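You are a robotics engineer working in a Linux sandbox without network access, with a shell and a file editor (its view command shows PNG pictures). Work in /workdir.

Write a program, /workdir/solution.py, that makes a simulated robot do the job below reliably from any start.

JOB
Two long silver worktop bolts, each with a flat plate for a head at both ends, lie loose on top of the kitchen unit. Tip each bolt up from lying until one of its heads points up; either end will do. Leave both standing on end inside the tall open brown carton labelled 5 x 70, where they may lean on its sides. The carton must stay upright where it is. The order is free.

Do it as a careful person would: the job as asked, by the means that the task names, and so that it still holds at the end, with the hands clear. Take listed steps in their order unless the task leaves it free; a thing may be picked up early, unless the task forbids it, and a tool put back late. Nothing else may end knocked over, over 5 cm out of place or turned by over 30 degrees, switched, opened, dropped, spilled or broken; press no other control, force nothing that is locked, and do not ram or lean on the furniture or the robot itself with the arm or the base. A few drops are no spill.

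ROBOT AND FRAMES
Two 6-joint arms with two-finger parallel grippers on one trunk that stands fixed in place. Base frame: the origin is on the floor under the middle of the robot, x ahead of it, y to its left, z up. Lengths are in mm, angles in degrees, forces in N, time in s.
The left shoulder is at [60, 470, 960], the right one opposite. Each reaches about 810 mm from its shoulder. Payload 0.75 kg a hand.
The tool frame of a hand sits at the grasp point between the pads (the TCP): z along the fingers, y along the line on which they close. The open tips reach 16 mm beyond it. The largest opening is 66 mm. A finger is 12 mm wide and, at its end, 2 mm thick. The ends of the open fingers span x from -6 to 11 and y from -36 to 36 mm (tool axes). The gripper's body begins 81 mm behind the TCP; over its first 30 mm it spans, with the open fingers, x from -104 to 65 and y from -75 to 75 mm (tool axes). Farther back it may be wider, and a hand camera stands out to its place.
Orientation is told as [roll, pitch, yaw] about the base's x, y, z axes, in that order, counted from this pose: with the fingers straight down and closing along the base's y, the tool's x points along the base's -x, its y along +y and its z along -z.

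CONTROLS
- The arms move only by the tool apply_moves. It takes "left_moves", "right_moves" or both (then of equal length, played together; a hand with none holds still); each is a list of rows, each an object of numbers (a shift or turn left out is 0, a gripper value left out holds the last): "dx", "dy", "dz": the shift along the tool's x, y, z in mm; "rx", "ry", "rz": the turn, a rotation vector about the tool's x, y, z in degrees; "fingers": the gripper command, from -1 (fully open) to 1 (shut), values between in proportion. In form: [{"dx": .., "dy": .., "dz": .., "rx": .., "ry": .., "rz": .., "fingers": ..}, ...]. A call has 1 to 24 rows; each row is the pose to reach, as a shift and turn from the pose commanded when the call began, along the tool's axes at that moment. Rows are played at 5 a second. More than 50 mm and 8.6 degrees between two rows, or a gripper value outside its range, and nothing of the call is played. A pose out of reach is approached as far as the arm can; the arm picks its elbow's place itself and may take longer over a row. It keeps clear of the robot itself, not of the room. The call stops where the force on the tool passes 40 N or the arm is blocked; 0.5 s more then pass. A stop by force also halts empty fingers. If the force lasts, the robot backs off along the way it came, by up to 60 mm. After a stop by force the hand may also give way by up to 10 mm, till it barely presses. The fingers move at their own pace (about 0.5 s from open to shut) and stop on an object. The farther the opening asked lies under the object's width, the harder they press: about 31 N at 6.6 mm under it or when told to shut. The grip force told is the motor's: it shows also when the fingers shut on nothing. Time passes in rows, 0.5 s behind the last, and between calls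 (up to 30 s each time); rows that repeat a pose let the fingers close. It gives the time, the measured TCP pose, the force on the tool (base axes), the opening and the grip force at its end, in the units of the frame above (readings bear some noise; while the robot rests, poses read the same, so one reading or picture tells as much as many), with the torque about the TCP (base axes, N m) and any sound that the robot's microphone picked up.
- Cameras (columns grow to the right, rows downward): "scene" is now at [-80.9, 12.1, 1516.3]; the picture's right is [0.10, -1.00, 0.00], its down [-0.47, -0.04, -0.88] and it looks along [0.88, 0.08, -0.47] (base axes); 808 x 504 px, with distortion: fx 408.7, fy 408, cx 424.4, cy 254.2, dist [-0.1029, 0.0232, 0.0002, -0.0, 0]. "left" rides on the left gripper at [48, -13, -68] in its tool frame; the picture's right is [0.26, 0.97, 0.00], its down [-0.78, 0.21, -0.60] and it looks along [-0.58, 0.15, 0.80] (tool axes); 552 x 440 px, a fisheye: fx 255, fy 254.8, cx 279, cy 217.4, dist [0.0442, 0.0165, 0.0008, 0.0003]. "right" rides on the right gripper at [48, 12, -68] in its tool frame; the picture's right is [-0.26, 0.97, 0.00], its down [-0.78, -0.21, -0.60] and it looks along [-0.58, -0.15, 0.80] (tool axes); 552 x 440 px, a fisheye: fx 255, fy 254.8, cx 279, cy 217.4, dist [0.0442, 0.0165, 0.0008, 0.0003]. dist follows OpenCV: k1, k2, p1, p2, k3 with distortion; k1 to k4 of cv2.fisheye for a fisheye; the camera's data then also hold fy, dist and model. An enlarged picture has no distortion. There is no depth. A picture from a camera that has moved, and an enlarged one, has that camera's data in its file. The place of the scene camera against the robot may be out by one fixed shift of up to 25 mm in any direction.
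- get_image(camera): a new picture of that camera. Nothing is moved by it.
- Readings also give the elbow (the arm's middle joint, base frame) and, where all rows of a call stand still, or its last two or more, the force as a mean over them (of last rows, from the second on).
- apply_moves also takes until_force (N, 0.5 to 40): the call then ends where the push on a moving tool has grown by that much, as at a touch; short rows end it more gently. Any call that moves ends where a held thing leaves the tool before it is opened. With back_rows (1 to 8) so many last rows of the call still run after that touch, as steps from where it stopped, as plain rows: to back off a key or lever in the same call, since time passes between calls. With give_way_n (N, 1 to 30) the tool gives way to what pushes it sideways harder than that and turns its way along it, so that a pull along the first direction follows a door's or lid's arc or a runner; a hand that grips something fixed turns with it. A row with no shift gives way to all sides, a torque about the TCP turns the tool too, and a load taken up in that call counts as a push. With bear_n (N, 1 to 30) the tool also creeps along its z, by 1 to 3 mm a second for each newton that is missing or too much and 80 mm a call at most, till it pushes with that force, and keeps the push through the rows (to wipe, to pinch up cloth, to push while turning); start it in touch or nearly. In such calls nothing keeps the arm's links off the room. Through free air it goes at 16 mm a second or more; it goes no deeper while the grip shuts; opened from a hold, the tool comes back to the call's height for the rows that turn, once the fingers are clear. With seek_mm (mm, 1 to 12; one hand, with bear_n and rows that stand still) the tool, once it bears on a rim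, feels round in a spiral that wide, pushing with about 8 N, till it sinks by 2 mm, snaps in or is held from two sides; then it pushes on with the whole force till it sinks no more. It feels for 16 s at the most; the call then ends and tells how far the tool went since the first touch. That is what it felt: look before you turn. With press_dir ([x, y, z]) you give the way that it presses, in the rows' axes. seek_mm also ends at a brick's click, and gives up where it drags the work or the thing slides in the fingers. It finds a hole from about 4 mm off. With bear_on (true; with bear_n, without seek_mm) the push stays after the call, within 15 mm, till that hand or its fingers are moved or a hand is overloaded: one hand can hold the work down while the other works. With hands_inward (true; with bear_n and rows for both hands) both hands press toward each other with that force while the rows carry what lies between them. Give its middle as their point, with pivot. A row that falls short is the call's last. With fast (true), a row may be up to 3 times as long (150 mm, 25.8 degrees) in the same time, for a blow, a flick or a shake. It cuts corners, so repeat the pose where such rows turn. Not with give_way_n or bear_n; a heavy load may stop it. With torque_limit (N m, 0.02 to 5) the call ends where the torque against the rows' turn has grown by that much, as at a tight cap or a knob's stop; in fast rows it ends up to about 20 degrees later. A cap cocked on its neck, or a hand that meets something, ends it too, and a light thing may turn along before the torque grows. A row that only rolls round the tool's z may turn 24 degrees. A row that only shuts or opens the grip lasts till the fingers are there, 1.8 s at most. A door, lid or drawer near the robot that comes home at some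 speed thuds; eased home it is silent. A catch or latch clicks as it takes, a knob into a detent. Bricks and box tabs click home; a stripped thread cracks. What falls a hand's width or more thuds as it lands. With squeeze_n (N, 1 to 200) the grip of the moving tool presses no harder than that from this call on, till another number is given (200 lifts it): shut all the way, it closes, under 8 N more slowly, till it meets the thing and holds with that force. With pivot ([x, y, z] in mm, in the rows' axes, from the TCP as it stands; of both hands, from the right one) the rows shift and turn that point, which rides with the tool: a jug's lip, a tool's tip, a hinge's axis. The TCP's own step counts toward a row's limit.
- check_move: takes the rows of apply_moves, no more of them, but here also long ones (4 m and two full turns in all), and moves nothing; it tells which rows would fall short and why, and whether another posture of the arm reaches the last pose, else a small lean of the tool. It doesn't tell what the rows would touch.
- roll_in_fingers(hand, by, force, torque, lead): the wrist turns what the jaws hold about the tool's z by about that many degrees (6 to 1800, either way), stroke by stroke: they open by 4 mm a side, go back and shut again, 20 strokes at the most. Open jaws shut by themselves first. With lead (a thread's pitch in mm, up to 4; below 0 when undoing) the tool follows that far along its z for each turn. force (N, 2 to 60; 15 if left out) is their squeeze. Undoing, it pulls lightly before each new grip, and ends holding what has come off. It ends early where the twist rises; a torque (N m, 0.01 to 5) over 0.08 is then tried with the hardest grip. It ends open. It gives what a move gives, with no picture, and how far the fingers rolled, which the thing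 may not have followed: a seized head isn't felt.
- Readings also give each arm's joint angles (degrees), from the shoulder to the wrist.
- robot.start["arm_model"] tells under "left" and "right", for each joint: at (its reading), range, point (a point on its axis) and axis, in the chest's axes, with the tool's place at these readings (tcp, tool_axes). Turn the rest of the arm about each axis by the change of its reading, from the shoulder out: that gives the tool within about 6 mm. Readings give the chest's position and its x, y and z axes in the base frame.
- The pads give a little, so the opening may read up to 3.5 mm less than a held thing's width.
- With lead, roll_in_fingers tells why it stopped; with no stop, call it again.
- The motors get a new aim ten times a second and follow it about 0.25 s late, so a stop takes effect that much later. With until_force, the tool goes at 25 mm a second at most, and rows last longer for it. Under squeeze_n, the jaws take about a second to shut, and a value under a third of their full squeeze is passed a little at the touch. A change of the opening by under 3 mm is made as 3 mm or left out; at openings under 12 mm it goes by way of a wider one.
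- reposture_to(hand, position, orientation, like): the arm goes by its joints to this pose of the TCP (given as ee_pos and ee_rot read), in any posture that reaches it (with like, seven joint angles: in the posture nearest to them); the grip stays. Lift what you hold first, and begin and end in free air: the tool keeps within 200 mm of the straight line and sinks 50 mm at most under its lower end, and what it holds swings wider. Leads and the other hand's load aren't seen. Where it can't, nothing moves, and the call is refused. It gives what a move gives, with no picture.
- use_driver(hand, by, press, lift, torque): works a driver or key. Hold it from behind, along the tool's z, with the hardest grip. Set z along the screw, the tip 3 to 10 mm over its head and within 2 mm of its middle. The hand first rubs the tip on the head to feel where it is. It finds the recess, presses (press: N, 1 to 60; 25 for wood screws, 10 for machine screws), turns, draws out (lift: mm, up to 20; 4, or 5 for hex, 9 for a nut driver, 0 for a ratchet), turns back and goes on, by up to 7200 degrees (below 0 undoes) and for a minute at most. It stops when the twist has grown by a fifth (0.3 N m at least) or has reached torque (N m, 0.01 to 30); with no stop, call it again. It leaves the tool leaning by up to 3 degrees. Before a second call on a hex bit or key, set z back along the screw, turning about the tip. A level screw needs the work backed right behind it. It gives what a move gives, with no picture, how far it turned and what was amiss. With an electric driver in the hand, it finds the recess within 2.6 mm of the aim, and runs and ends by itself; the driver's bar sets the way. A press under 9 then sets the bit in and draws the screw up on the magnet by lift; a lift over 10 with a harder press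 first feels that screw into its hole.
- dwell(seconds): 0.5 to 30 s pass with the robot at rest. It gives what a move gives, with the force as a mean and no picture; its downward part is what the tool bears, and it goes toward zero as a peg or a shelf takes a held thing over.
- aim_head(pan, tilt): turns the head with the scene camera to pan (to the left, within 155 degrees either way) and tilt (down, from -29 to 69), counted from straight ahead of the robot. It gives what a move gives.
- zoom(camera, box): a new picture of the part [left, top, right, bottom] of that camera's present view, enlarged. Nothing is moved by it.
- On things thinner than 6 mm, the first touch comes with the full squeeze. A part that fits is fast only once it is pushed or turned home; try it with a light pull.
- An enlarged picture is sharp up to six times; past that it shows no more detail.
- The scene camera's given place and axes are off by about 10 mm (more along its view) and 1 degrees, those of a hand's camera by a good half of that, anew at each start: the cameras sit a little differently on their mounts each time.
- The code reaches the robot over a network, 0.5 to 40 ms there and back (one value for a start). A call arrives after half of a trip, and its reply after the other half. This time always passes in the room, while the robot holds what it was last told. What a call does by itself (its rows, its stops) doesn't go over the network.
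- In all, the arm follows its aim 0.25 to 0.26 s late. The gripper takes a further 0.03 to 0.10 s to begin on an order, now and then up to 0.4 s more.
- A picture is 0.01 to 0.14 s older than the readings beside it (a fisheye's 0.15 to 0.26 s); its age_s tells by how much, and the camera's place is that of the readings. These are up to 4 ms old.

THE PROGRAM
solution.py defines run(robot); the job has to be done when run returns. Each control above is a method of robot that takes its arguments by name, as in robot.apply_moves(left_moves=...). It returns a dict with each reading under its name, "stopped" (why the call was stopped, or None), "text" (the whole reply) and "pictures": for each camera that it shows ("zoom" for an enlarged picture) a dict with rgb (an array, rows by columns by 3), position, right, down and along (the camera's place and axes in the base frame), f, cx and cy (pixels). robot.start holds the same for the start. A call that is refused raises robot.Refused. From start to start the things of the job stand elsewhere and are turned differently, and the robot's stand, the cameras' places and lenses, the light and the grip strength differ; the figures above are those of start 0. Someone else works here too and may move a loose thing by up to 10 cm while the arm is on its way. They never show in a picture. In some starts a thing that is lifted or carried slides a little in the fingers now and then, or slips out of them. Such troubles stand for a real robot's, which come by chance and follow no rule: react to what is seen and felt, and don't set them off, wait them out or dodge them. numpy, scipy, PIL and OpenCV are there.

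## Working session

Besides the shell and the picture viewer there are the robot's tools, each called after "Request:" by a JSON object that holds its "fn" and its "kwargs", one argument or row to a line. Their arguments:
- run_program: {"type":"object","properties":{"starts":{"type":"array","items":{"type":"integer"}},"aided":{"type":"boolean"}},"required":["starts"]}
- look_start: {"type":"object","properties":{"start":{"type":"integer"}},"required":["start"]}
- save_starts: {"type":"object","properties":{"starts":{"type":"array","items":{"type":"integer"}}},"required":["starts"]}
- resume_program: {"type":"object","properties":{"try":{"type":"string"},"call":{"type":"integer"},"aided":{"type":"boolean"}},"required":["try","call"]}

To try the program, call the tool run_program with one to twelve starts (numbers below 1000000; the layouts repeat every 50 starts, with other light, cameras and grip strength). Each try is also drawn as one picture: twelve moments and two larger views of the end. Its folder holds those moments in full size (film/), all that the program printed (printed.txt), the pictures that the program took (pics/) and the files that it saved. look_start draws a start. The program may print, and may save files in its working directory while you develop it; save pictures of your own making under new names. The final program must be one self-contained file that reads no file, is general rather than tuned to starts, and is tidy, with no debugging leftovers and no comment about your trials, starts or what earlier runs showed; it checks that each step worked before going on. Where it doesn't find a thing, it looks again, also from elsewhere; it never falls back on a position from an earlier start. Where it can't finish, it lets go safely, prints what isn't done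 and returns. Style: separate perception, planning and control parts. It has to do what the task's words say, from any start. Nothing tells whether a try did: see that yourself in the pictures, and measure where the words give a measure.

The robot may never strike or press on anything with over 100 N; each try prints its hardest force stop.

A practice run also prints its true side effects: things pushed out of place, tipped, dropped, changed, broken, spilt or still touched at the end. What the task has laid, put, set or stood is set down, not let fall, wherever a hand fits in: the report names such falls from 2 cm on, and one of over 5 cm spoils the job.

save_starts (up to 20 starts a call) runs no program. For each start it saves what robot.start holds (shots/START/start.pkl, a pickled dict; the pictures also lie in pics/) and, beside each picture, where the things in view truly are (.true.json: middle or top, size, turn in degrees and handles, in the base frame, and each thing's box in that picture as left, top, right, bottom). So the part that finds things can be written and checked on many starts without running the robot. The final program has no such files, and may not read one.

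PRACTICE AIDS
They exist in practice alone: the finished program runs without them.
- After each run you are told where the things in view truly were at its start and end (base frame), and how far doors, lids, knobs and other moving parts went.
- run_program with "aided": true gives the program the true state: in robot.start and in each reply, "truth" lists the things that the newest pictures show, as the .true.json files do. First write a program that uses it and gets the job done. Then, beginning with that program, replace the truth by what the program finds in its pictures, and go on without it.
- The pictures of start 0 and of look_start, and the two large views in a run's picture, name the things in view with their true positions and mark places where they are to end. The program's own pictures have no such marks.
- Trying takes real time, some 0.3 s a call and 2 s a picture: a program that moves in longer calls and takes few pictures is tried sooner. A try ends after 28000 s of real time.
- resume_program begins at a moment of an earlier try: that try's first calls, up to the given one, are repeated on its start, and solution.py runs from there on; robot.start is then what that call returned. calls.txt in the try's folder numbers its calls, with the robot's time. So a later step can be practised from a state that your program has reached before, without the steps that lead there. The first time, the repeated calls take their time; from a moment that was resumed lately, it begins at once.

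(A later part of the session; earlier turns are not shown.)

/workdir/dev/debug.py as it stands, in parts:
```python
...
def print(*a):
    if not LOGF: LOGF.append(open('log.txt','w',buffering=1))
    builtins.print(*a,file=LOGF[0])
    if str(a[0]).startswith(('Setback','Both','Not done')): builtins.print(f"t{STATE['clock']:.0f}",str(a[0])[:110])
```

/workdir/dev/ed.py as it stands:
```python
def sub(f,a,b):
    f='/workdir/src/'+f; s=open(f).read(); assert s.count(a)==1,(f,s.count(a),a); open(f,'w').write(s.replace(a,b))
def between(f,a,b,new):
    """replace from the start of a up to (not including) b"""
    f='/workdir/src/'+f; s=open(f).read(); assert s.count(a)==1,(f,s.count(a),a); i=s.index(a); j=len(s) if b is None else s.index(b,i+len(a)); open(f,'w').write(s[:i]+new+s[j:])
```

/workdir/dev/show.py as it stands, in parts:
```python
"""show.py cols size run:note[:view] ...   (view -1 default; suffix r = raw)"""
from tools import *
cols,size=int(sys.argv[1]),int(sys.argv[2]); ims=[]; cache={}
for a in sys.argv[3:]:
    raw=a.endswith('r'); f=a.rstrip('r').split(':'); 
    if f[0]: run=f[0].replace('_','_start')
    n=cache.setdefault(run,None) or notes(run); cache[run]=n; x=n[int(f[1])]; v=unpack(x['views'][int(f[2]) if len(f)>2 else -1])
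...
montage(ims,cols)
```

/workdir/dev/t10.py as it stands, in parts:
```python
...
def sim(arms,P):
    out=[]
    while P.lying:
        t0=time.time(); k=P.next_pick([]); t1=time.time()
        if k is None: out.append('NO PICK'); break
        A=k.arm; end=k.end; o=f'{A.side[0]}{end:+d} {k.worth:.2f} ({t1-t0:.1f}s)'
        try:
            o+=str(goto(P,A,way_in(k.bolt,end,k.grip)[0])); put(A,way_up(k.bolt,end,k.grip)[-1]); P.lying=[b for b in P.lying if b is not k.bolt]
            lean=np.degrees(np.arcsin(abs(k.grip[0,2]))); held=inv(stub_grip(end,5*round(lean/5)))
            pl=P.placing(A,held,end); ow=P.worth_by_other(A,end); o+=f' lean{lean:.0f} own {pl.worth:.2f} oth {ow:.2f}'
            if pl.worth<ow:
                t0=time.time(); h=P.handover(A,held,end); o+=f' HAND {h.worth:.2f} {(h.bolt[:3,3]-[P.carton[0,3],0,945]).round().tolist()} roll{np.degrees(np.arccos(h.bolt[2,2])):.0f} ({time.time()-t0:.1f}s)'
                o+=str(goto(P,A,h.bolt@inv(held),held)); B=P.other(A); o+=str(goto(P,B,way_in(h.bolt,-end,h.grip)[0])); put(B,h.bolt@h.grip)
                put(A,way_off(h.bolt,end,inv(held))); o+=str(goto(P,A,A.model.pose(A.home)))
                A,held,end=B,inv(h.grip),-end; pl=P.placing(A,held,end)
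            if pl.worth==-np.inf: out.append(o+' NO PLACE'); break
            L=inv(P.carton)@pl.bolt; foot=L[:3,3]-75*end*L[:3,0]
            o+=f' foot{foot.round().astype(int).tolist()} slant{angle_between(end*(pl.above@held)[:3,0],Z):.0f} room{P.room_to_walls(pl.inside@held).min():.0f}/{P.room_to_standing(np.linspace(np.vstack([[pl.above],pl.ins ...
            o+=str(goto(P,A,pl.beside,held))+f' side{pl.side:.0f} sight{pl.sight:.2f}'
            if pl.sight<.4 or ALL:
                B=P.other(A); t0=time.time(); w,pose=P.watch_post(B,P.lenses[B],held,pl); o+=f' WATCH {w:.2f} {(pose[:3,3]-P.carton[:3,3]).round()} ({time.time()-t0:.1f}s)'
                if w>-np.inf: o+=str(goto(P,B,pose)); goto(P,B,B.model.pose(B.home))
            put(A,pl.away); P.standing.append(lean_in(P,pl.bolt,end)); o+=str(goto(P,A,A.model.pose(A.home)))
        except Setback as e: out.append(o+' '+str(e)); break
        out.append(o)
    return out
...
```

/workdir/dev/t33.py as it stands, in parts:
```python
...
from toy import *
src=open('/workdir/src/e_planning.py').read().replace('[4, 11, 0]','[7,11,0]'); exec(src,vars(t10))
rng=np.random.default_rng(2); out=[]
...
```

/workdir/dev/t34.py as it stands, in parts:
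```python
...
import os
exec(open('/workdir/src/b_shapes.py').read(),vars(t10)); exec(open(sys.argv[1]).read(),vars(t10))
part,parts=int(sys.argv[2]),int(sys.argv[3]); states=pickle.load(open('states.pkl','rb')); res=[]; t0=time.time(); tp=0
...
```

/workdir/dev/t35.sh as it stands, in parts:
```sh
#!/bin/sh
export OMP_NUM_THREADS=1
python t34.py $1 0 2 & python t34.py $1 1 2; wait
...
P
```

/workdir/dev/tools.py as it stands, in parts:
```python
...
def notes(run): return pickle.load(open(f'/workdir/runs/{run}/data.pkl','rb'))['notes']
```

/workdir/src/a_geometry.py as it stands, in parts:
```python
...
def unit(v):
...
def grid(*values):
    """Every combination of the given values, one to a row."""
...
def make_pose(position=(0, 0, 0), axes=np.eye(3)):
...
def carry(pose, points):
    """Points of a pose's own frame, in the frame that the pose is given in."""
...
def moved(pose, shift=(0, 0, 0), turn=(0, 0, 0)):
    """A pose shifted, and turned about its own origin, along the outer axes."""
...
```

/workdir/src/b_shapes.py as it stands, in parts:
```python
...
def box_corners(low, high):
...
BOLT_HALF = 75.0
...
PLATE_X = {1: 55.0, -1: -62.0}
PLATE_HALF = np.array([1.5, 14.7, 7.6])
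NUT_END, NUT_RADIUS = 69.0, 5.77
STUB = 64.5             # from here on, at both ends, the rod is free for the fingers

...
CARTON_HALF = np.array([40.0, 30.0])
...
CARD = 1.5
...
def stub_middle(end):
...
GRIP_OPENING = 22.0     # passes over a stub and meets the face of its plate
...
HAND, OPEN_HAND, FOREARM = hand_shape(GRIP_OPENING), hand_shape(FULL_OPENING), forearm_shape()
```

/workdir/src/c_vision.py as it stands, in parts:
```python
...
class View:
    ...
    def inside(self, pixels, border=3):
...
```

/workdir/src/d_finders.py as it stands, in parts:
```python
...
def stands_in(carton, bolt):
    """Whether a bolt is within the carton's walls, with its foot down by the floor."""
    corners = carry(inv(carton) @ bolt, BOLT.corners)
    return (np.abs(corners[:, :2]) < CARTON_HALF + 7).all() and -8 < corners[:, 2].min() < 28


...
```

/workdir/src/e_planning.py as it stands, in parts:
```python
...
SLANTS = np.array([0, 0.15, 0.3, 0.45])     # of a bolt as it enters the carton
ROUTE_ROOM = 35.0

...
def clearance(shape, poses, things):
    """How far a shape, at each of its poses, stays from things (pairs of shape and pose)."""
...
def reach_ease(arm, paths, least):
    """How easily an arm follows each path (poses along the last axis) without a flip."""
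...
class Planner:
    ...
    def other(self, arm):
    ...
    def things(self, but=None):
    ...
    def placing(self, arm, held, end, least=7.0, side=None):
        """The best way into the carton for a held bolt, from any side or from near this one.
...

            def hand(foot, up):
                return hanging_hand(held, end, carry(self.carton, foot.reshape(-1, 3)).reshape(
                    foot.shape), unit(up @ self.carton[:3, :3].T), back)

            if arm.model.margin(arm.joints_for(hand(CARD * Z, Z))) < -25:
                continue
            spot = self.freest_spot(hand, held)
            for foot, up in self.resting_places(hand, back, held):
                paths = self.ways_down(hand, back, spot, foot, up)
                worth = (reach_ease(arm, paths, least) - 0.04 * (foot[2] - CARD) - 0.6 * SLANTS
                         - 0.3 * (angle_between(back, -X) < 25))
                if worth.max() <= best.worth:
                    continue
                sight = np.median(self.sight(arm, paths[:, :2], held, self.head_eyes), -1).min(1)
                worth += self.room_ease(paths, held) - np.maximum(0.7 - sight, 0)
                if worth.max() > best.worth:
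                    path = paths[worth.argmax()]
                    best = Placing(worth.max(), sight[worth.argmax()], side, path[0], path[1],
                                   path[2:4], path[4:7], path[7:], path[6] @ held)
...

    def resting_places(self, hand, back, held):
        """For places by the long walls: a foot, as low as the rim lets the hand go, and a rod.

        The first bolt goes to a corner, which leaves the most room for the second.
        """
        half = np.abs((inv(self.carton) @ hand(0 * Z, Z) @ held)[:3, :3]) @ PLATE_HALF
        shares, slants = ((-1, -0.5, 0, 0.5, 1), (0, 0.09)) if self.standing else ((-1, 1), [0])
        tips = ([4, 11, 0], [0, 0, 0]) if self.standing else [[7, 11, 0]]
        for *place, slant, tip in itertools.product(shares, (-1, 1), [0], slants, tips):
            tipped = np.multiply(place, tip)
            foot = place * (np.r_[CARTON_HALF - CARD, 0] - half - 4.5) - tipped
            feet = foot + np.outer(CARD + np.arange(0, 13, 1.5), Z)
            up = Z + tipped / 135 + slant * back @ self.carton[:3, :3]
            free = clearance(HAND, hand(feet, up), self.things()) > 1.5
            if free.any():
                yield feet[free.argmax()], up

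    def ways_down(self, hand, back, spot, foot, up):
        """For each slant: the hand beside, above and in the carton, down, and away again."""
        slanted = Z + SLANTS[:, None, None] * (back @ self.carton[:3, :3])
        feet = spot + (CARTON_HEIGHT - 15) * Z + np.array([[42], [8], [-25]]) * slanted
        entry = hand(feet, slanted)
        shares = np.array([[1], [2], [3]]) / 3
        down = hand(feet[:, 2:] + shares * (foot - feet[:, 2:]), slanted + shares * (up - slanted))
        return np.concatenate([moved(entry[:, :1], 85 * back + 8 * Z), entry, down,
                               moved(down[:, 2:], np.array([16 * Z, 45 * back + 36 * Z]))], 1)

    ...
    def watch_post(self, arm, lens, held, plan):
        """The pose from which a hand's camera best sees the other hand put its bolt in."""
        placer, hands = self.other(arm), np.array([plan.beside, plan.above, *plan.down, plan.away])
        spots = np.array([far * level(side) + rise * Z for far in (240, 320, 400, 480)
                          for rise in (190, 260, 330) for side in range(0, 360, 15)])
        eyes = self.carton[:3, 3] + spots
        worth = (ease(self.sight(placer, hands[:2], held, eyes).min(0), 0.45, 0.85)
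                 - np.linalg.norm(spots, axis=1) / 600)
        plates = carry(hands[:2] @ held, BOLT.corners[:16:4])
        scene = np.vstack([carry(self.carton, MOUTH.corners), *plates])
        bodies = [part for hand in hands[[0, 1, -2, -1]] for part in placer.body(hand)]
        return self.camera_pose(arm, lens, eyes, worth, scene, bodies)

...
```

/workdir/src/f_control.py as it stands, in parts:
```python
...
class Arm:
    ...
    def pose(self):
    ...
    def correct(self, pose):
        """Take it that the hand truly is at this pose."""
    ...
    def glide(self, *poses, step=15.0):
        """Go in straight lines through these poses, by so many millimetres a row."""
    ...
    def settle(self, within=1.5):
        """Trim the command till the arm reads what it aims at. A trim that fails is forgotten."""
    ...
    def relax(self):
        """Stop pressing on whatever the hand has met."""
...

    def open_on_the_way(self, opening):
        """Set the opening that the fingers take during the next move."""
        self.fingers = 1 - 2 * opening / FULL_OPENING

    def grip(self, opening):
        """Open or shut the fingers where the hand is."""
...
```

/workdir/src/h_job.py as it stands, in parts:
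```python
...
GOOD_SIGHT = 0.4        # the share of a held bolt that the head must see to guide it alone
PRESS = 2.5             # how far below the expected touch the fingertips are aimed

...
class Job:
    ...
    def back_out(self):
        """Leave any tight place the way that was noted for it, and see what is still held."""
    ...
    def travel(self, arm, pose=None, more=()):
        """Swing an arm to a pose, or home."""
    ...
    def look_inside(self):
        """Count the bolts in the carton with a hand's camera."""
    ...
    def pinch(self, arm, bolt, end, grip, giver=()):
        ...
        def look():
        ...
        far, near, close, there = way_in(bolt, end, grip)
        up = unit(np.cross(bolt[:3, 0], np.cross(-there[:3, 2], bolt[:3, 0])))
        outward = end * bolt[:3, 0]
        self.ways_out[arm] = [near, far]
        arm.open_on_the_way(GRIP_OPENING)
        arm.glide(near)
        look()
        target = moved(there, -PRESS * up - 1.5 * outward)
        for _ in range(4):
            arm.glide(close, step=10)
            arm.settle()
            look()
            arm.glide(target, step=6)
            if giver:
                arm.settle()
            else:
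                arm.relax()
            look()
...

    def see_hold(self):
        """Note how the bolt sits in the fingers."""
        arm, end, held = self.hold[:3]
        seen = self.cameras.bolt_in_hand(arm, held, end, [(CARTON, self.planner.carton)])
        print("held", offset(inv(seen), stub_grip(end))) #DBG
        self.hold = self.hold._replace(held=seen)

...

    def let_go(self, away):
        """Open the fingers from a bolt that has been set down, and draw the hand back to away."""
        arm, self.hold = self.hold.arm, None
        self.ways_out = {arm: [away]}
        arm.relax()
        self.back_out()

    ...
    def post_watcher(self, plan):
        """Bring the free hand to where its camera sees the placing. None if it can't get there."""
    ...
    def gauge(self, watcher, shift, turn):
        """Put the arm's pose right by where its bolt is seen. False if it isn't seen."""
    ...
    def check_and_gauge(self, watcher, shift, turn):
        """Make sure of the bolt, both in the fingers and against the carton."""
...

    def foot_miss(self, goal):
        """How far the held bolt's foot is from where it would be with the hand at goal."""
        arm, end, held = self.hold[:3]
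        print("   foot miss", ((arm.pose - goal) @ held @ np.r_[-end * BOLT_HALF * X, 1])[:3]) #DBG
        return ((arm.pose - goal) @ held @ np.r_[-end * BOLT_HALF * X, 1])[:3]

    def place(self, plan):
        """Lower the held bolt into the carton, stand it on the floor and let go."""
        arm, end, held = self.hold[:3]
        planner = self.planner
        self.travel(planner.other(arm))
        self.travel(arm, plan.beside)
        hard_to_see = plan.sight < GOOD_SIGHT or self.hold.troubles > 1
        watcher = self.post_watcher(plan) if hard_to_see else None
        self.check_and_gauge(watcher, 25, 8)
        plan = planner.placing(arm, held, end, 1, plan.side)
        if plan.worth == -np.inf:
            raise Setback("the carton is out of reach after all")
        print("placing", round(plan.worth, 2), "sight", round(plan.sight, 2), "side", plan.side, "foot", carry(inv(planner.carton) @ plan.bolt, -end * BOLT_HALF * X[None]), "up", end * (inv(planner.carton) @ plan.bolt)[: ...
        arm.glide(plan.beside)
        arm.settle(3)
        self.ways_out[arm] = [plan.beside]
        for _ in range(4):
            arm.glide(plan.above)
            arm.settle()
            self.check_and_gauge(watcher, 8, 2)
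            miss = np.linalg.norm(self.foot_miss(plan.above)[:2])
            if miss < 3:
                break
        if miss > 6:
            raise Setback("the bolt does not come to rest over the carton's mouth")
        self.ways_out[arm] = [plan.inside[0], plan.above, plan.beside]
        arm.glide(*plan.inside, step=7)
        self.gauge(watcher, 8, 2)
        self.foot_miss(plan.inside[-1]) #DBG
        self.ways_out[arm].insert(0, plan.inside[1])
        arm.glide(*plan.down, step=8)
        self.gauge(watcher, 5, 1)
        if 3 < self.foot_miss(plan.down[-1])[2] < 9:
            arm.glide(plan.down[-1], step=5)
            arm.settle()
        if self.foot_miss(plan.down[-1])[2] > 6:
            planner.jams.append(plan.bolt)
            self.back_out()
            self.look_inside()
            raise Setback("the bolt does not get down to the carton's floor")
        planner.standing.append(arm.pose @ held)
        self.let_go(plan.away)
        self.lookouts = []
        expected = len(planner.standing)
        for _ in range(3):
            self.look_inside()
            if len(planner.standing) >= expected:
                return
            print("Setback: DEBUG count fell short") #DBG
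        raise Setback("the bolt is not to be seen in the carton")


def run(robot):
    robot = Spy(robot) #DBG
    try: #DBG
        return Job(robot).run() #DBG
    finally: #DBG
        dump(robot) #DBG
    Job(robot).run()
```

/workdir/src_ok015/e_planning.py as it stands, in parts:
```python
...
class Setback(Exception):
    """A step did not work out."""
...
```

```bash
cd /workdir/dev && cat > /tmp/e1.py <<'E'
from ed import *
sub('f_control.py','''    def open_on_the_way(self''','''    def set_down(self, pose):
        """Go down to a pose without pressing there. True if the hand is stopped on the way."""
        try:
            self.glide(pose, step=6)
        except Setback:
            return True
        self.relax()
        return False

    def open_on_the_way(self''')
between('h_job.py','''        for _ in range(4):
            arm.glide(close, step=10)''','''    def see_hold(self)''','''        touched = False
        for attempt in range(4):
            arm.glide(close, step=10)
            arm.settle()
            look()
            if giver:
                arm.glide(target, step=6)
                arm.settle()
            else:
                touched = arm.set_down(target)
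            look()
            out, high, aside = (arm.pose - there)[:3, 3] @ np.c_[outward, up, there[:3, 1]]
            print("pinch miss: out, up, aside", np.round([out, high, aside], 1), "touched" * touched) #DBG
            if -4 < out < 2 and -7 < high < (8 if touched else 2 + attempt) and abs(aside) < 4.5:
                arm.grip(0)
                print("opening", arm.opening) #DBG
                if arm.pinches:
                    return
                arm.grip(GRIP_OPENING)
                out, high, aside = -4, 0, 0
            if touched:
                break
            target = moved(target, -0.5 * (out * outward + high * up + aside * there[:3, 1]))
        raise Setback("the fingers did not get hold of the stub")

''')
sub('h_job.py','''    def let_go(self, away):
        """Open the fingers from a bolt that has been set down, and draw the hand back to away."""
        arm, self.hold = self.hold.arm, None
        self.ways_out = {arm: [away]}''','''    def let_go(self, *away):
        """Open the fingers from a bolt that has been set down, and draw the hand away."""
        arm, self.hold = self.hold.arm, None
        self.ways_out = {arm: away}''')
sub('h_job.py','''    def foot_miss(self, goal):''','''    def allow_for_slide(self):
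        """What the hand seems turned by beyond the error of its readings, the bolt has slid."""
        arm, end, held = self.hold[:3]
        bolt, stub = arm.pose @ held, make_pose(stub_middle(end))
        slide = unit(arm.twist) * max(0, np.linalg.norm(arm.twist) - MOST_TWIST)
        print("slide", slide) #DBG
        held = moved(held @ stub, turn=slide @ arm.pose[:3, :3]) @ inv(stub)
        arm.correct(bolt @ inv(held))
        self.hold = self.hold._replace(held=held)

    def foot_miss(self, goal):''')
between('h_job.py','''    def place(self, plan):''','''

def run(robot)''','''    def place(self, plan):
        """Stand the held bolt in the carton, let go, and see that it stays there."""
        arm, planner = self.hold.arm, self.planner
        self.travel(planner.other(arm))
        self.travel(arm, plan.beside)
        hard_to_see = plan.sight < GOOD_SIGHT or self.hold.troubles > 1
        watcher = self.post_watcher(plan) if hard_to_see else None
        self.check_and_gauge(watcher, 25, 8)
        self.allow_for_slide()
        plan = planner.placing(arm, self.hold.held, self.hold.end, 1, plan.side)
        if plan.worth == -np.inf:
            raise Setback("the carton is out of reach after all")
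        print("placing", round(plan.worth, 2), "sight", round(plan.sight, 2), "side", plan.side, "foot", carry(inv(planner.carton) @ plan.bolt, -self.hold.end * BOLT_HALF * X[None]), "up", self.hold.end * (inv(planner.carton) @ plan.bolt)[:3, 0] * 135) #DBG
        self.line_up(plan, watcher)
        self.lower(plan, watcher)
        planner.standing.append(arm.pose @ self.hold.held)
        self.let_go(*plan.away)
        self.lookouts = []
        expected = len(planner.standing)
        for _ in range(3):
            self.look_inside()
            if len(planner.standing) >= expected:
                return
            print("Setback: DEBUG count fell short") #DBG
        raise Setback("the bolt is not to be seen in the carton")

    def line_up(self, plan, watcher):
        """Bring the held bolt to rest over the carton's mouth."""
        arm = self.hold.arm
        arm.glide(plan.beside)
        arm.settle(3)
        self.ways_out[arm] = [plan.beside]
        for _ in range(4):
            arm.glide(plan.above)
            arm.settle()
            self.check_and_gauge(watcher, 8, 2)
            miss = np.linalg.norm(self.foot_miss(plan.above)[:2])
            if miss < 3:
                break
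        if miss > 6:
            raise Setback("the bolt does not come to rest over the carton's mouth")

    def lower(self, plan, watcher):
        """Lower the held bolt to the carton's floor, or onto the lower plate of the other."""
        arm = self.hold.arm
        self.ways_out[arm] = [plan.inside[0], plan.above, plan.beside]
        arm.glide(*plan.inside, step=7)
        self.gauge(watcher, 8, 2)
        self.foot_miss(plan.inside[-1]) #DBG
        self.ways_out[arm].insert(0, plan.inside[1])
        arm.glide(*plan.down, step=8)
        self.gauge(watcher, 5, 1)
        if 3 < self.foot_miss(plan.down[-1])[2] < 9:
            arm.glide(plan.down[-1], step=5)
            arm.settle()
        if self.foot_miss(plan.down[-1])[2] > 6 + LEDGE_HEIGHT * len(self.planner.standing):
            self.planner.jams.append(plan.bolt)
            self.back_out()
            self.look_inside()
            raise Setback("the bolt does not get down to the carton's floor")
''')
sub('h_job.py','''PRESS = 2.5 ''','''MOST_TWIST = 5.0        # by which a hand is turned from where it reads
PRESS = 2.5 ''')
sub('b_shapes.py','''STUB = 64.5 ''','''LEDGE_HEIGHT = 22.0     # of a standing bolt's lower plate, at the most
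STUB = 64.5 ''')
sub('d_finders.py','''    return (np.abs(corners[:, :2]) < CARTON_HALF + 7).all() and -8 < corners[:, 2].min() < 28''','''    within = (np.abs(corners[:, :2]) < CARTON_HALF + 7).all()
    return within and -8 < corners[:, 2].min() < LEDGE_HEIGHT + 10''')
between('e_planning.py','''    def resting_places(self''','''    def ways_down(self''','''    def resting_places(self, hand, back, held):
        """For places by the long walls: a foot, as low as the rim lets it go, a rod, and a worth.

        The first bolt goes to a corner, well tipped so that it stays there. That leaves the most
        room for the second, which takes whatever place is free.
        """
        half = np.abs((inv(self.carton) @ hand(0 * Z, Z) @ held)[:3, :3]) @ PLATE_HALF
        choices = (grid((-1, -0.5, 0, 0.5, 1), (-1, 1), [0], (0.6, 0), (0, 0.09)) if self.standing
                   else grid((-1, 1), (-1, 1), [0], [1], [0]))
        for *place, tip, slant in choices:
            tipped = tip * TIPPED * place
            foot = place * (np.r_[CARTON_HALF - CARD, 0] - half - 4.5) - 135 * tipped
            feet = foot + np.outer(CARD + np.arange(0, 13, 1.5), Z)
            up = Z + tipped + slant * back @ self.carton[:3, :3]
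            free = clearance(HAND, hand(feet, up), self.things()) > 1.5
            if free.any():
                yield feet[free.argmax()], up, 0.2 * (tip - 1) - 0.06 * free.argmax()

''')
sub('e_planning.py','''            for foot, up in self.resting_places(hand, back, held):
                paths = self.ways_down(hand, back, spot, foot, up)
                worth = (reach_ease(arm, paths, least) - 0.04 * (foot[2] - CARD) - 0.6 * SLANTS
''','''            for foot, up, worth in self.resting_places(hand, back, held):
                paths = self.ways_down(hand, back, spot, foot, up)
                worth = (worth + reach_ease(arm, paths, least) - 0.6 * SLANTS
''')
sub('e_planning.py','''ROUTE_ROOM = 35.0''','''TIPPED = np.array([0.055, 0.08, 0])         # and as it is set down, toward a corner
ROUTE_ROOM = 35.0''')
sub('e_planning.py','''"""For each slant: the hand beside, above and in the carton, down, and away again."""''','''"""For each slant: the hand beside, above and in the carton, down, up and away again.

        It rises before it draws back, or its fingers would drag the bolt's top along.
        """''')
E
PYTHONPATH=. python /tmp/e1.py; sed -i 's/put(A,pl.away)/put(A,pl.away[-1])/' t10.py; cd ..; grep -v '#DBG$' src/*.py | awk -F: '{l=$0; sub(/^[^:]*:/,"",l); if (length(l)>100) print $1": "l}'; grep -n "plan.away\|np.delete(paths" src/*.py
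```

```text
src/b_shapes.py:     blocks = [box_corners(x * X - PLATE_HALF - 20 * X, x * X + PLATE_HALF) for x in PLATE_X.values()]
src/e_planning.py:245:        hand = clearance(HAND, np.delete(paths, 6, 1), self.things()).min(1)
src/e_planning.py:310:        placer, hands = self.other(arm), np.array([plan.beside, plan.above, *plan.down, plan.away])
src/h_job.py:353:        self.let_go(*plan.away)
```

```bash
cd /workdir/dev && cat > /tmp/e1.py <<'E'
from ed import *
sub('e_planning.py','''        placer, hands = self.other(arm), np.array([plan.beside, plan.above, *plan.down, plan.away])
''','''        placer = self.other(arm)
        hands = np.array([plan.beside, plan.above, plan.down[-1], plan.away[-1]])
''')
sub('e_planning.py','for hand in hands[[0, 1, -2, -1]] for','for hand in hands for')
sub('b_shapes.py','''    blocks = [box_corners(x * X - PLATE_HALF - 20 * X, x * X + PLATE_HALF) for x in PLATE_X.values()]''','''    blocks = [box_corners((x - 20) * X - PLATE_HALF, x * X + PLATE_HALF) for x in PLATE_X.values()]''')
E
PYTHONPATH=. python /tmp/e1.py; cd ..; grep -v '#DBG$' src/*.py | awk -F: '{l=$0; sub(/^[^:]*:/,"",l); if (length(l)>100) print $1": "l}'; ./build.sh; cd dev; ./t35.sh ../src/e_planning.py
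```

```text
mount 0.56 [ 1.58 -3.69 -0.29]
mount 0.67 [ 3.99  1.29 -5.25]
mount 0.71 [-3.32  2.84  3.07]
mount 0.72 [-2.79  4.89  4.3 ]
mount 0.77 [ 2.41  0.23 -0.38]
mount 0.73 [-1.3   9.8  -2.27]
mount 0.67 [ 2.67 -4.06 -0.89]
mount 0.7 [ 8.02  7.18 -1.39]
mount 0.67 [-4.39 -1.01  3.6 ]
mount 0.73 [-2.08 -0.67  2.51]
mount 0.71 [-2.12  4.05  2.54]
mount 0.72 [-0.32  1.84  5.09]
mount 0.69 [-5.2   5.35  7.5 ]
mount 0.7 [  8.14  -0.61 -12.56]
mount 0.7 [-11.04   5.08   1.61]
mount 0.78 [-1.24  4.98  1.89]
mount 0.77 [ 4.7  -5.54 -3.44]
mount 0.74 [ 3.04  2.46 -2.47]
mount 0.72 [  8.25  -1.44 -10.79]
mount 0.77 [1.71 4.19 3.32]
mount 0.68 [ 8.53 -5.14 -6.73]
mount 0.74 [ 0.28 -0.95 -1.68]
mount 0.64 [ 0.6  -3.25  5.71]
mount 0.73 [ 7.81 -2.    1.91]
mount 0.73 [ 2.21  0.14 -5.79]
mount 0.73 [ 1.3   0.11 -5.85]
mount 0.68 [ 0.58  2.25 -4.95]
mount 0.71 [-5.52 -4.87  1.39]
mount 0.63 [0.21 1.7  5.  ]
mount 0.67 [ 6.19  0.85 -6.05]
time 296 plan 1.7
mount 0.7 [ 1.29 -0.68 -0.08]
mount 0.73 [-4.3 -6.   4.4]
mount 0.72 [-0.74  0.59  0.58]
mount 0.7 [-3.42 -4.1   8.83]
mount 0.74 [ 4.28 -0.45 -1.39]
mount 0.73 [4.76 2.97 5.82]
mount 0.59 [-3.73  1.04  4.06]
mount 0.7 [-0.1  -3.97  2.8 ]
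mount 0.69 [ 3.69 -0.72 -1.51]
mount 0.79 [-5.5   2.57  8.63]
mount 0.69 [ 4.75 -6.28 -1.37]
mount 0.65 [-3.51  4.77 -4.91]
mount 0.73 [-2.14 -4.15  3.22]
mount 0.72 [ 7.77 -0.95 -7.76]
mount 0.68 [-8.41 -3.45  1.96]
mount 0.68 [-8.93 -0.06 -1.62]
mount 0.68 [-7.27  0.63  2.5 ]
mount 0.65 [ 1.14  1.94 -8.43]
mount 0.74 [ 1.75 -4.52  0.34]
mount 0.74 [ 2.95 -4.94 -4.22]
mount 0.7 [  8.92  -1.28 -10.77]
mount 0.68 [ 5.45 -0.44 -0.64]
mount 0.65 [ 0.5  -1.29 -5.47]
mount 0.72 [ 0.51  4.74 -8.53]
mount 0.75 [-2.   -1.57 -1.75]
mount 0.74 [ 5.75 -7.89 -9.54]
mount 0.67 [1.95 1.87 0.68]
mount 0.71 [ 0.1  -2.14 -2.15]
mount 0.72 [ 4.87  1.4  -2.61]
mount 0.63 [-7.1  -4.32  0.12]
time 297 plan 1.7
normal 120 noplan 1 | at let-go >12: 5 >30: 0 | final >12: 0 >30: 0 | carton >5: 1 >15: 0 max 13.0 | peak>40: 0 worth [-1.26 -0.28]
across 120 noplan 0 | at let-go >12: 21 >30: 0 | final >12: 14 >30: 0 | carton >5: 4 >15: 0 max 9.0 | peak>40: 2 worth [-2.44 -1.32]
```

Request:
{"fn": "run_program", "kwargs": {
  "starts": [29,54,55,56,53,11],
  "aided": true
}}

```text
start 29: the program ran to its end; ended at 367 s after 238 calls; force stops 0; side effects: none; picture: runs/021_start29/film.png
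truly, at the start (base frame, mm): worktop bolt middle [383.0, -322.0, 953.0], turned -132.0 degrees; open box of five by seventy screws middle [371.0, -152.0, 1047.0], turned 97.0 degrees; worktop bolt middle [369.0, -8.0, 953.0], turned -65.0 degrees; brass screw middle [370.0, -523.0, 949.0], turned -90.0 degrees; hob unit top drawer middle [467.0, 592.0, 817.0], slid to 0.0 (shut 0.0, open 400.0)
truly, at the end (base frame, mm): worktop bolt middle [386.0, -176.0, 1021.0], turned -28.0 degrees; open box of five by seventy screws middle [371.0, -152.0, 1047.0], turned 97.0 degrees; worktop bolt middle [383.0, -129.0, 1021.0], turned -179.0 degrees; brass screw middle [370.0, -523.0, 949.0], turned -90.0 degrees; hob unit top drawer middle [467.0, 592.0, 817.0], slid to 0.0 (shut 0.0, open 400.0)
truly, parts that move: hob unit top drawer slides from 0 (shut) to 400 (open) mm: 0 at the start, 0 to 0 on the way, 0 at the end; east base cupboard right door turns from 0 (shut) to 100 (open) degrees: 0 at the start, 0 to 0 on the way, 0 at the end; east base cupboard left door turns from 0 (shut) to 100 (open) degrees: 0 at the start, 0 to 0 on the way, 0 at the end
t170 Setback: the held bolt is not to be seen over the carton.
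t182 Setback: the held bolt is not to be seen over the carton.
t200 Setback: the held bolt is not to be seen over the carton.
t222 Setback: the held bolt is not to be seen over the carton.
t249 Setback: the bolt had to be laid down again.
t367 Both bolts stand in the carton.

start 54: the program ran to its end; ended at 247 s after 156 calls; force stops 0; side effects: none; picture: runs/021_start54/film.png
truly, at the start (base frame, mm): worktop bolt middle [404.0, -184.0, 953.0], turned 104.0 degrees; open box of five by seventy screws middle [434.0, -32.0, 1047.0], turned -69.0 degrees; worktop bolt middle [386.0, 159.0, 954.0], turned 90.0 degrees; brass screw middle [420.0, -331.0, 949.0], turned -90.0 degrees; hob unit top drawer middle [517.0, 642.0, 817.0], slid to 0.0 (shut 0.0, open 400.0)
truly, at the end (base frame, mm): worktop bolt middle [420.0, -20.0, 1021.0], turned -23.0 degrees; open box of five by seventy screws middle [434.0, -32.0, 1047.0], turned -69.0 degrees; worktop bolt middle [431.0, -58.0, 1021.0], turned -118.0 degrees; brass screw middle [420.0, -331.0, 949.0], turned -90.0 degrees; hob unit top drawer middle [517.0, 642.0, 817.0], slid to 0.0 (shut 0.0, open 400.0)
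truly, parts that move: hob unit top drawer slides from 0 (shut) to 400 (open) mm: 0 at the start, 0 to 0 on the way, 0 at the end; east base cupboard right door turns from 0 (shut) to 100 (open) degrees: 0 at the start, 0 to 0 on the way, 0 at the end
t247 Both bolts stand in the carton.

start 55: the program ran to its end; ended at 252 s after 164 calls; force stops 0; side effects: none; picture: runs/021_start55/film.png
truly, at the start (base frame, mm): worktop bolt middle [450.0, -324.0, 953.0], turned 74.0 degrees; open box of five by seventy screws middle [438.0, -136.0, 1047.0], turned -127.0 degrees; worktop bolt middle [429.0, 82.0, 953.0], turned -82.0 degrees; brass screw middle [420.0, -457.0, 949.0], turned -90.0 degrees; hob unit top drawer middle [517.0, 592.0, 817.0], slid to 0.0 (shut 0.0, open 400.0)
truly, at the end (base frame, mm): worktop bolt middle [445.0, -116.0, 1021.0], turned -67.0 degrees; open box of five by seventy screws middle [438.0, -136.0, 1047.0], turned -127.0 degrees; worktop bolt middle [417.0, -143.0, 1021.0], turned 1.0 degrees; brass screw middle [420.0, -457.0, 949.0], turned -90.0 degrees; hob unit top drawer middle [517.0, 592.0, 817.0], slid to 0.0 (shut 0.0, open 400.0)
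truly, parts that move: hob unit top drawer slides from 0 (shut) to 400 (open) mm: 0 at the start, 0 to 0 on the way, 0 at the end; east base cupboard right door turns from 0 (shut) to 100 (open) degrees: 0 at the start, 0 to 0 on the way, 0 at the end
t252 Both bolts stand in the carton.

start 56: the program ran to its end; ended at 288 s after 189 calls; force stops 0; side effects: none; picture: runs/021_start56/film.png
truly, at the start (base frame, mm): worktop bolt middle [357.0, -222.0, 953.0], turned 103.0 degrees; open box of five by seventy screws middle [396.0, -72.0, 1047.0], turned 115.0 degrees; worktop bolt middle [338.0, 70.0, 954.0], turned -89.0 degrees; brass screw middle [370.0, -447.0, 949.0], turned -90.0 degrees; hob unit top drawer middle [467.0, 642.0, 817.0], slid to 0.0 (shut 0.0, open 400.0)
truly, at the end (base frame, mm): worktop bolt middle [399.0, -49.0, 1021.0], turned 88.0 degrees; open box of five by seventy screws middle [396.0, -72.0, 1047.0], turned 115.0 degrees; worktop bolt middle [416.0, -86.0, 1021.0], turned 154.0 degrees; brass screw middle [370.0, -447.0, 949.0], turned -90.0 degrees; hob unit top drawer middle [467.0, 642.0, 817.0], slid to 0.0 (shut 0.0, open 400.0)
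truly, parts that move: hob unit top drawer slides from 0 (shut) to 400 (open) mm: 0 at the start, 0 to 0 on the way, 0 at the end; east base cupboard left door turns from 0 (shut) to 100 (open) degrees: 0 at the start, 0 to 0 on the way, 0 at the end; east base cupboard right door turns from 0 (shut) to 100 (open) degrees: 0 at the start, 0 to 0 on the way, 0 at the end
t288 Both bolts stand in the carton.

start 53: the program ran to its end; ended at 285 s after 184 calls; force stops 0; side effects: worktop bolt is still touched; picture: runs/021_start53/film.png
truly, at the start (base frame, mm): worktop bolt middle [377.0, -164.0, 953.0], turned 47.0 degrees; open box of five by seventy screws middle [373.0, 48.0, 1047.0], turned 159.0 degrees; worktop bolt middle [367.0, 189.0, 954.0], turned -127.0 degrees; brass screw middle [370.0, -316.0, 949.0], turned -90.0 degrees
truly, at the end (base frame, mm): worktop bolt middle [237.0, -469.0, 1103.0], turned 179.0 degrees; open box of five by seventy screws middle [373.0, 48.0, 1047.0], turned 159.0 degrees; worktop bolt middle [391.0, 54.0, 1021.0], turned -151.0 degrees; brass screw middle [370.0, -316.0, 949.0], turned -90.0 degrees
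truly, parts that move: east base cupboard left door turns from 0 (shut) to 100 (open) degrees: 0 at the start, 0 to 0 on the way, 0 at the end; east base cupboard right door turns from 0 (shut) to 100 (open) degrees: 0 at the start, 0 to 0 on the way, 0 at the end
t30 Setback: the bolt is not where it was.
t68 Setback: the left arm stopped short: stopped in row 6 (left hand): the held thing left the tool; the commanded
t242 Setback: the bolt has slid in the fingers.
t245 Setback: there is no place to lay the bolt down.
t249 Setback: there is no place to lay the bolt down.
t254 Setback: there is no place to lay the bolt down.
t258 Setback: there is no place to lay the bolt down.
t263 Setback: there is no place to lay the bolt down.
t268 Setback: there is no place to lay the bolt down.
t272 Setback: there is no place to lay the bolt down.
t272 Setback: there is no place to lay the bolt down.
t285 Not done: 1 of 2 bolts stand in the carton.

start 11: the program ran to its end; ended at 302 s after 202 calls; force stops 0; side effects: none; picture: runs/021_start11/film.png
truly, at the start (base frame, mm): worktop bolt middle [380.0, -382.0, 953.0], turned -86.0 degrees; open box of five by seventy screws middle [391.0, -232.0, 1047.0], turned 143.0 degrees; worktop bolt middle [401.0, -24.0, 953.0], turned 74.0 degrees; brass screw middle [370.0, -515.0, 949.0], turned -90.0 degrees; hob unit top drawer middle [467.0, 642.0, 817.0], slid to 0.0 (shut 0.0, open 400.0)
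truly, at the end (base frame, mm): worktop bolt middle [411.0, -239.0, 1021.0], turned -28.0 degrees; open box of five by seventy screws middle [391.0, -232.0, 1047.0], turned 143.0 degrees; worktop bolt middle [377.0, -210.0, 1021.0], turned -92.0 degrees; brass screw middle [370.0, -515.0, 949.0], turned -90.0 degrees; hob unit top drawer middle [467.0, 642.0, 817.0], slid to 0.0 (shut 0.0, open 400.0)
truly, parts that move: hob unit top drawer slides from 0 (shut) to 400 (open) mm: 0 at the start, 0 to 0 on the way, 0 at the end; east base cupboard left door turns from 0 (shut) to 100 (open) degrees: 0 at the start, 0 to 0 on the way, 0 at the end; east base cupboard right door turns from 0 (shut) to 100 (open) degrees: 0 at the start, 0 to 0 on the way, 0 at the end
t302 Both bolts stand in the carton.
```

```bash
cd /workdir; sed -n '/^#[0-9]* c[0-9]* t1[5-9][0-9] /,$p' runs/021_start53/log.txt | cut -c1-150 | head -70; echo; sed -n '/^#[0-9]* c[0-9]* t1[4-9][0-9] /,/laid down/p' runs/021_start29/log.txt | cut -c1-150
```

```text
#40 c122 t152 register 0.82 n183 
#41 c122 t152 register 0.82 n177 
#42 c122 t152 register 0.82 n182 
#43 c122 t152 stereo 0.79 n336 [-5.3 -0.5  1.4 -0.2  0.1  1. ]
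   vs truth: centre [-0.9 -0.4  1.3] tilt 89.8 90
   foot miss [-3.4 -0.9 -0.7]
#44 c129 t162 register 0.82 n161 
#45 c129 t162 register 0.80 n167 
#46 c129 t162 register 0.82 n165 
#47 c129 t162 stereo 0.71 n150 [-3.4 -0.3  2.   0.5  0.2 -0.2]
   vs truth: centre [ 0.7 -0.5  0.5] tilt 84.8 93
   foot miss [-2.4 -0.5  0.8]
   foot miss [-2.4 -0.5  0.8]
lookout left -0.88
#48 c135 t176 peek 0.81 n180 [16.9  8.   5.6  0.4  1.9  0.8]
#49 c136 t176 standing 0.81 n119 
    support 68 foot -1.0
   vs truth: centre [ 0.3 -2.4 -0.2] tilt 79.4 95
#50 c139 t185 carton again 0.82 n182 [-0.  -0.   0.1 -0.3  0.1  0. ]
#51 c141 t186 lying 0.78 n177 
pick right -1 -1.7 [-0.  0.  9.]
#52 c144 t203 before hand 0.67 n354 [-0.8  3.7  6.6 -0.  -0.  -0.5]
#53 c146 t207 still lying 0.77 n177 
#54 c149 t209 before hand 0.72 n168 [ 1.4  0.4  0.9 -0.1 -0.6 -0.1]
#55 c153 t213 before hand 0.76 n162 [ 0.4 -0.6 -0.2 -0.2 -0.1 -0.2]
#56 c157 t217 before hand 0.73 n136 [ 2.1 -0.3  0.5 -0.1 -0.2 -0.5]
pinch miss: out, up, aside [-0.2 -2.2  2.3] 
opening 5.2
#57 c161 t222 in hand 0.77 n125 [-0.6 -9.   0.4  4.5  0.1 -6.6]
held [-2.2  0.1 -2.  -1.3  0.1  0.5]
deliver right -inf -1.29
#58 c168 t242 in hand 0.61 n127 [-15.7  -3.1  21.1   7.9 -20.8   2.6]
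held [ -4.2   1.1  -5.3  -9.4 -20.7  -0.3]
Setback: the bolt has slid in the fingers.
#59 c170 t245 carton again 0.85 n182 [ 0.1 -0.  -0.1 -0.4  0.1 -0. ]
deliver right -inf -1.29
Setback: there is no place to lay the bolt down.
#60 c172 t249 carton again 0.85 n182 [-0.  -0.   0.1 -0.4  0.1  0. ]
deliver right -inf -1.29
Setback: there is no place to lay the bolt down.
#61 c174 t254 carton again 0.85 n182 [ 0.1  0.  -0.1 -0.4  0.1 -0. ]
deliver right -inf -1.29
Setback: there is no place to lay the bolt down.
#62 c176 t258 carton again 0.85 n182 [-0.  -0.   0.  -0.4  0.1  0. ]
deliver right -inf -1.29
Setback: there is no place to lay the bolt down.
#63 c178 t263 carton again 0.85 n182 [-0.  -0.  -0.  -0.4  0.1 -0. ]
deliver right -inf -1.29
Setback: there is no place to lay the bolt down.
#64 c180 t268 carton again 0.85 n182 [ 0.   0.  -0.  -0.4  0.1  0. ]
deliver right -inf -1.29
Setback: there is no place to lay the bolt down.
#65 c182 t272 carton again 0.85 n182 [-0.  -0.   0.  -0.4  0.1 -0. ]
deliver right -inf -1.29
Setback: there is no place to lay the bolt down.
Setback: there is no place to lay the bolt down.
Not done: 1 of 2 bolts stand in the carton.
One bolt is still held, as there is no safe place for it.

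#34 c95 t142 before hand 0.58 n168 [ 1.3 -1.4  1.3  0.2 -0.4 -0.3]
#35 c99 t145 before hand 0.63 n166 [-0.1 -0.3 -0.5  0.6 -0.5  0.3]
#36 c103 t149 before hand 0.62 n160 [ 1.1 -0.3 -0.2  0.1  0.2  0.1]
pinch miss: out, up, aside [ 1.6 -2.1 -2.3] 
opening 5.0
#37 c107 t153 in hand 0.59 n145 [ 3.2  8.   0.4 -2.5 -0.   8.5]
held [-4.4 -0.  -2.3 -1.3  0.3 -0.1]
deliver left -0.26 -1.13
#38 c111 t164 in hand 0.66 n138 [ -8.2   1.3  11.7  -8.8 -11.8  -4.1]
held [ -4.8  -1.1  -5.3   8.4 -11.6  -0.1]
#39 c117 t170 register 0.80 n158 
#40 c117 t170 register 0.83 n150 
#41 c117 t170 register 0.83 n154 
#42 c117 t170 stereo 0.35 n297 [  4.3 -14.    6.3  -6.5   1.4   6.4]
Setback: the held bolt is not to be seen over the carton.
#43 c119 t173 carton again 0.83 n154 [ 0.2 -0.1 -0.2  0.1 -0.   0.1]
deliver left -0.26 -1.13
#44 c121 t173 in hand 0.66 n138 [ -7.9   1.1  11.5  -8.6 -11.5  -4.2]
held [ -4.9  -1.   -5.2   8.3 -11.3  -0.2]
#45 c127 t182 register 0.80 n158 
#46 c127 t182 register 0.83 n150 
#47 c127 t182 register 0.82 n154 
#48 c127 t182 stereo 0.35 n290 [  5.1 -14.    4.9  -6.4   1.8   6.7]
Setback: the held bolt is not to be seen over the carton.
#49 c129 t186 carton again 0.84 n154 [-0.1  0.1 -0.   0.1 -0.  -0. ]
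deliver left -0.26 -1.13
watch post -0.67 [ 250.  -260.7 1169.8]
#50 c132 t192 carton before hand 0.73 n280 [  9.5 -10.5   6.7   1.    4.7   0.7]
#51 c134 t192 in hand 0.68 n137 [ -7.7   0.9  11.3  -9.2 -11.2  -4.7]
held [ -4.9  -1.   -5.1   9.  -11.   -0.4]
#52 c141 t200 register 0.79 n158 
#53 c141 t200 register 0.82 n150 
#54 c141 t200 register 0.81 n154 
#55 c141 t200 register 0.70 n143 
#56 c141 t200 stereo 0.44 n463 [  1.1 -13.5   3.1  -8.1  -0.9   5. ]
Setback: the held bolt is not to be seen over the carton.
#57 c143 t204 carton again 0.84 n154 [-0.  -0.   0.   0.1 -0.   0. ]
deliver left -0.26 -1.23
watch post -0.67 [ 250.  -260.7 1169.8]
#58 c147 t214 carton before hand 0.69 n292 [22.2 -4.6 -3.3  1.2  4.5  0.8]
#59 c149 t214 in hand 0.61 n140 [ -7.9   1.   11.6  -7.4 -11.2  -3.7]
held [ -4.9  -0.8  -4.7   7.  -11.   -0.3]
#60 c156 t222 register 0.79 n158 
#61 c156 t222 register 0.82 n150 
#62 c156 t222 register 0.81 n154 
#63 c156 t222 register 0.70 n145 
#64 c156 t222 stereo 0.36 n436 [ 4.7 -6.8  2.3 -7.  -3.4  3.2]
Setback: the held bolt is not to be seen over the carton.
#65 c158 t226 carton again 0.83 n154 [-0.  -0.   0.   0.1 -0.  -0. ]
deliver left -0.26 -1.22
Setback: the bolt had to be laid down again.
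```

```bash
cd /workdir/dev && python t37.py 021_29:37,38,44,51,59 021_53:57,58; python - <<'E'
from tools import *
for run,ks in(('021_start29',(37,38,42)),('021_start53',(57,58))):
    N=notes(run)
    for k in ks:
        x=N[k]; print(run,k,x['tag'],[(t['centre'],t['yaw'],t['tilt']) for t in x['truth'] if 'bolt' in t['name']])
        if x['tag']=='stereo':
            for P in(x['prior'],x['pose']): print('   ',P[:3,3],P[:3,0],np.degrees(np.arcsin(P[2,0])))
E
python show.py 3 500 021_29:37:1 :38:1 :42:2 :56:3 021_53:57:1 :58:1
```

```text
021_29 37 was 0.59 | 0.59/48 roll1 sw-0 y-0 | 0.59/48 roll1 sw-0 y-0 | 0.67/60 roll-34 sw-5 y-0
021_29 38 was 0.66 | 0.50/33 roll4 sw-0 y1 | 0.55/37 roll-16 sw0 y1 | 0.81/78 roll-17 sw10 y1
021_29 44 was 0.66 | 0.49/32 roll5 sw-0 y1 | 0.57/39 roll-15 sw0 y1 | 0.83/81 roll-17 sw10 y1
021_29 51 was 0.68 | 0.49/31 roll4 sw-0 y1 | 0.57/40 roll-15 sw0 y1 | 0.81/79 roll-16 sw10 y1
021_29 59 was 0.61 | 0.50/32 roll5 sw-0 y1 | 0.59/46 roll-19 sw0 y1 | 0.83/80 roll-17 sw10 y1
021_53 57 was 0.77 | 0.77/67 roll1 sw-0 y-0 | 0.78/67 roll2 sw-0 y-0 | 0.73/68 roll-3 sw-5 y-1
021_53 58 was 0.61 | 0.42/17 roll7 sw-0 y-1 | 0.57/42 roll17 sw-0 y-2 | 0.69/60 roll16 sw10 y-1
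021_start29 37 in hand [([386.0, -176.0, 1021.0], -28.0, 92), ([350.0, 10.0, 1014.0], -74.0, 6)]
021_start29 38 in hand [([386.0, -176.0, 1021.0], -28.0, 92), ([357.0, -36.0, 1195.0], -78.0, 116)]
021_start29 42 stereo [([386.0, -176.0, 1021.0], -28.0, 92), ([356.0, -37.0, 1195.0], -78.0, 116)]
    [ 359.5   -36.55 1188.1 ] [ 0.06 -0.28 -0.96] -73.65651172641364
    [ 363.84  -50.51 1194.38] [ 0.07 -0.38 -0.92] -67.49830188513967
021_start53 57 in hand [([354.0, -172.0, 1028.0], 56.0, 1), ([391.0, 54.0, 1021.0], -151.0, 95)]
021_start53 58 in hand [([387.0, -31.0, 1207.0], 51.0, 59), ([391.0, 54.0, 1021.0], -151.0, 95)]
```

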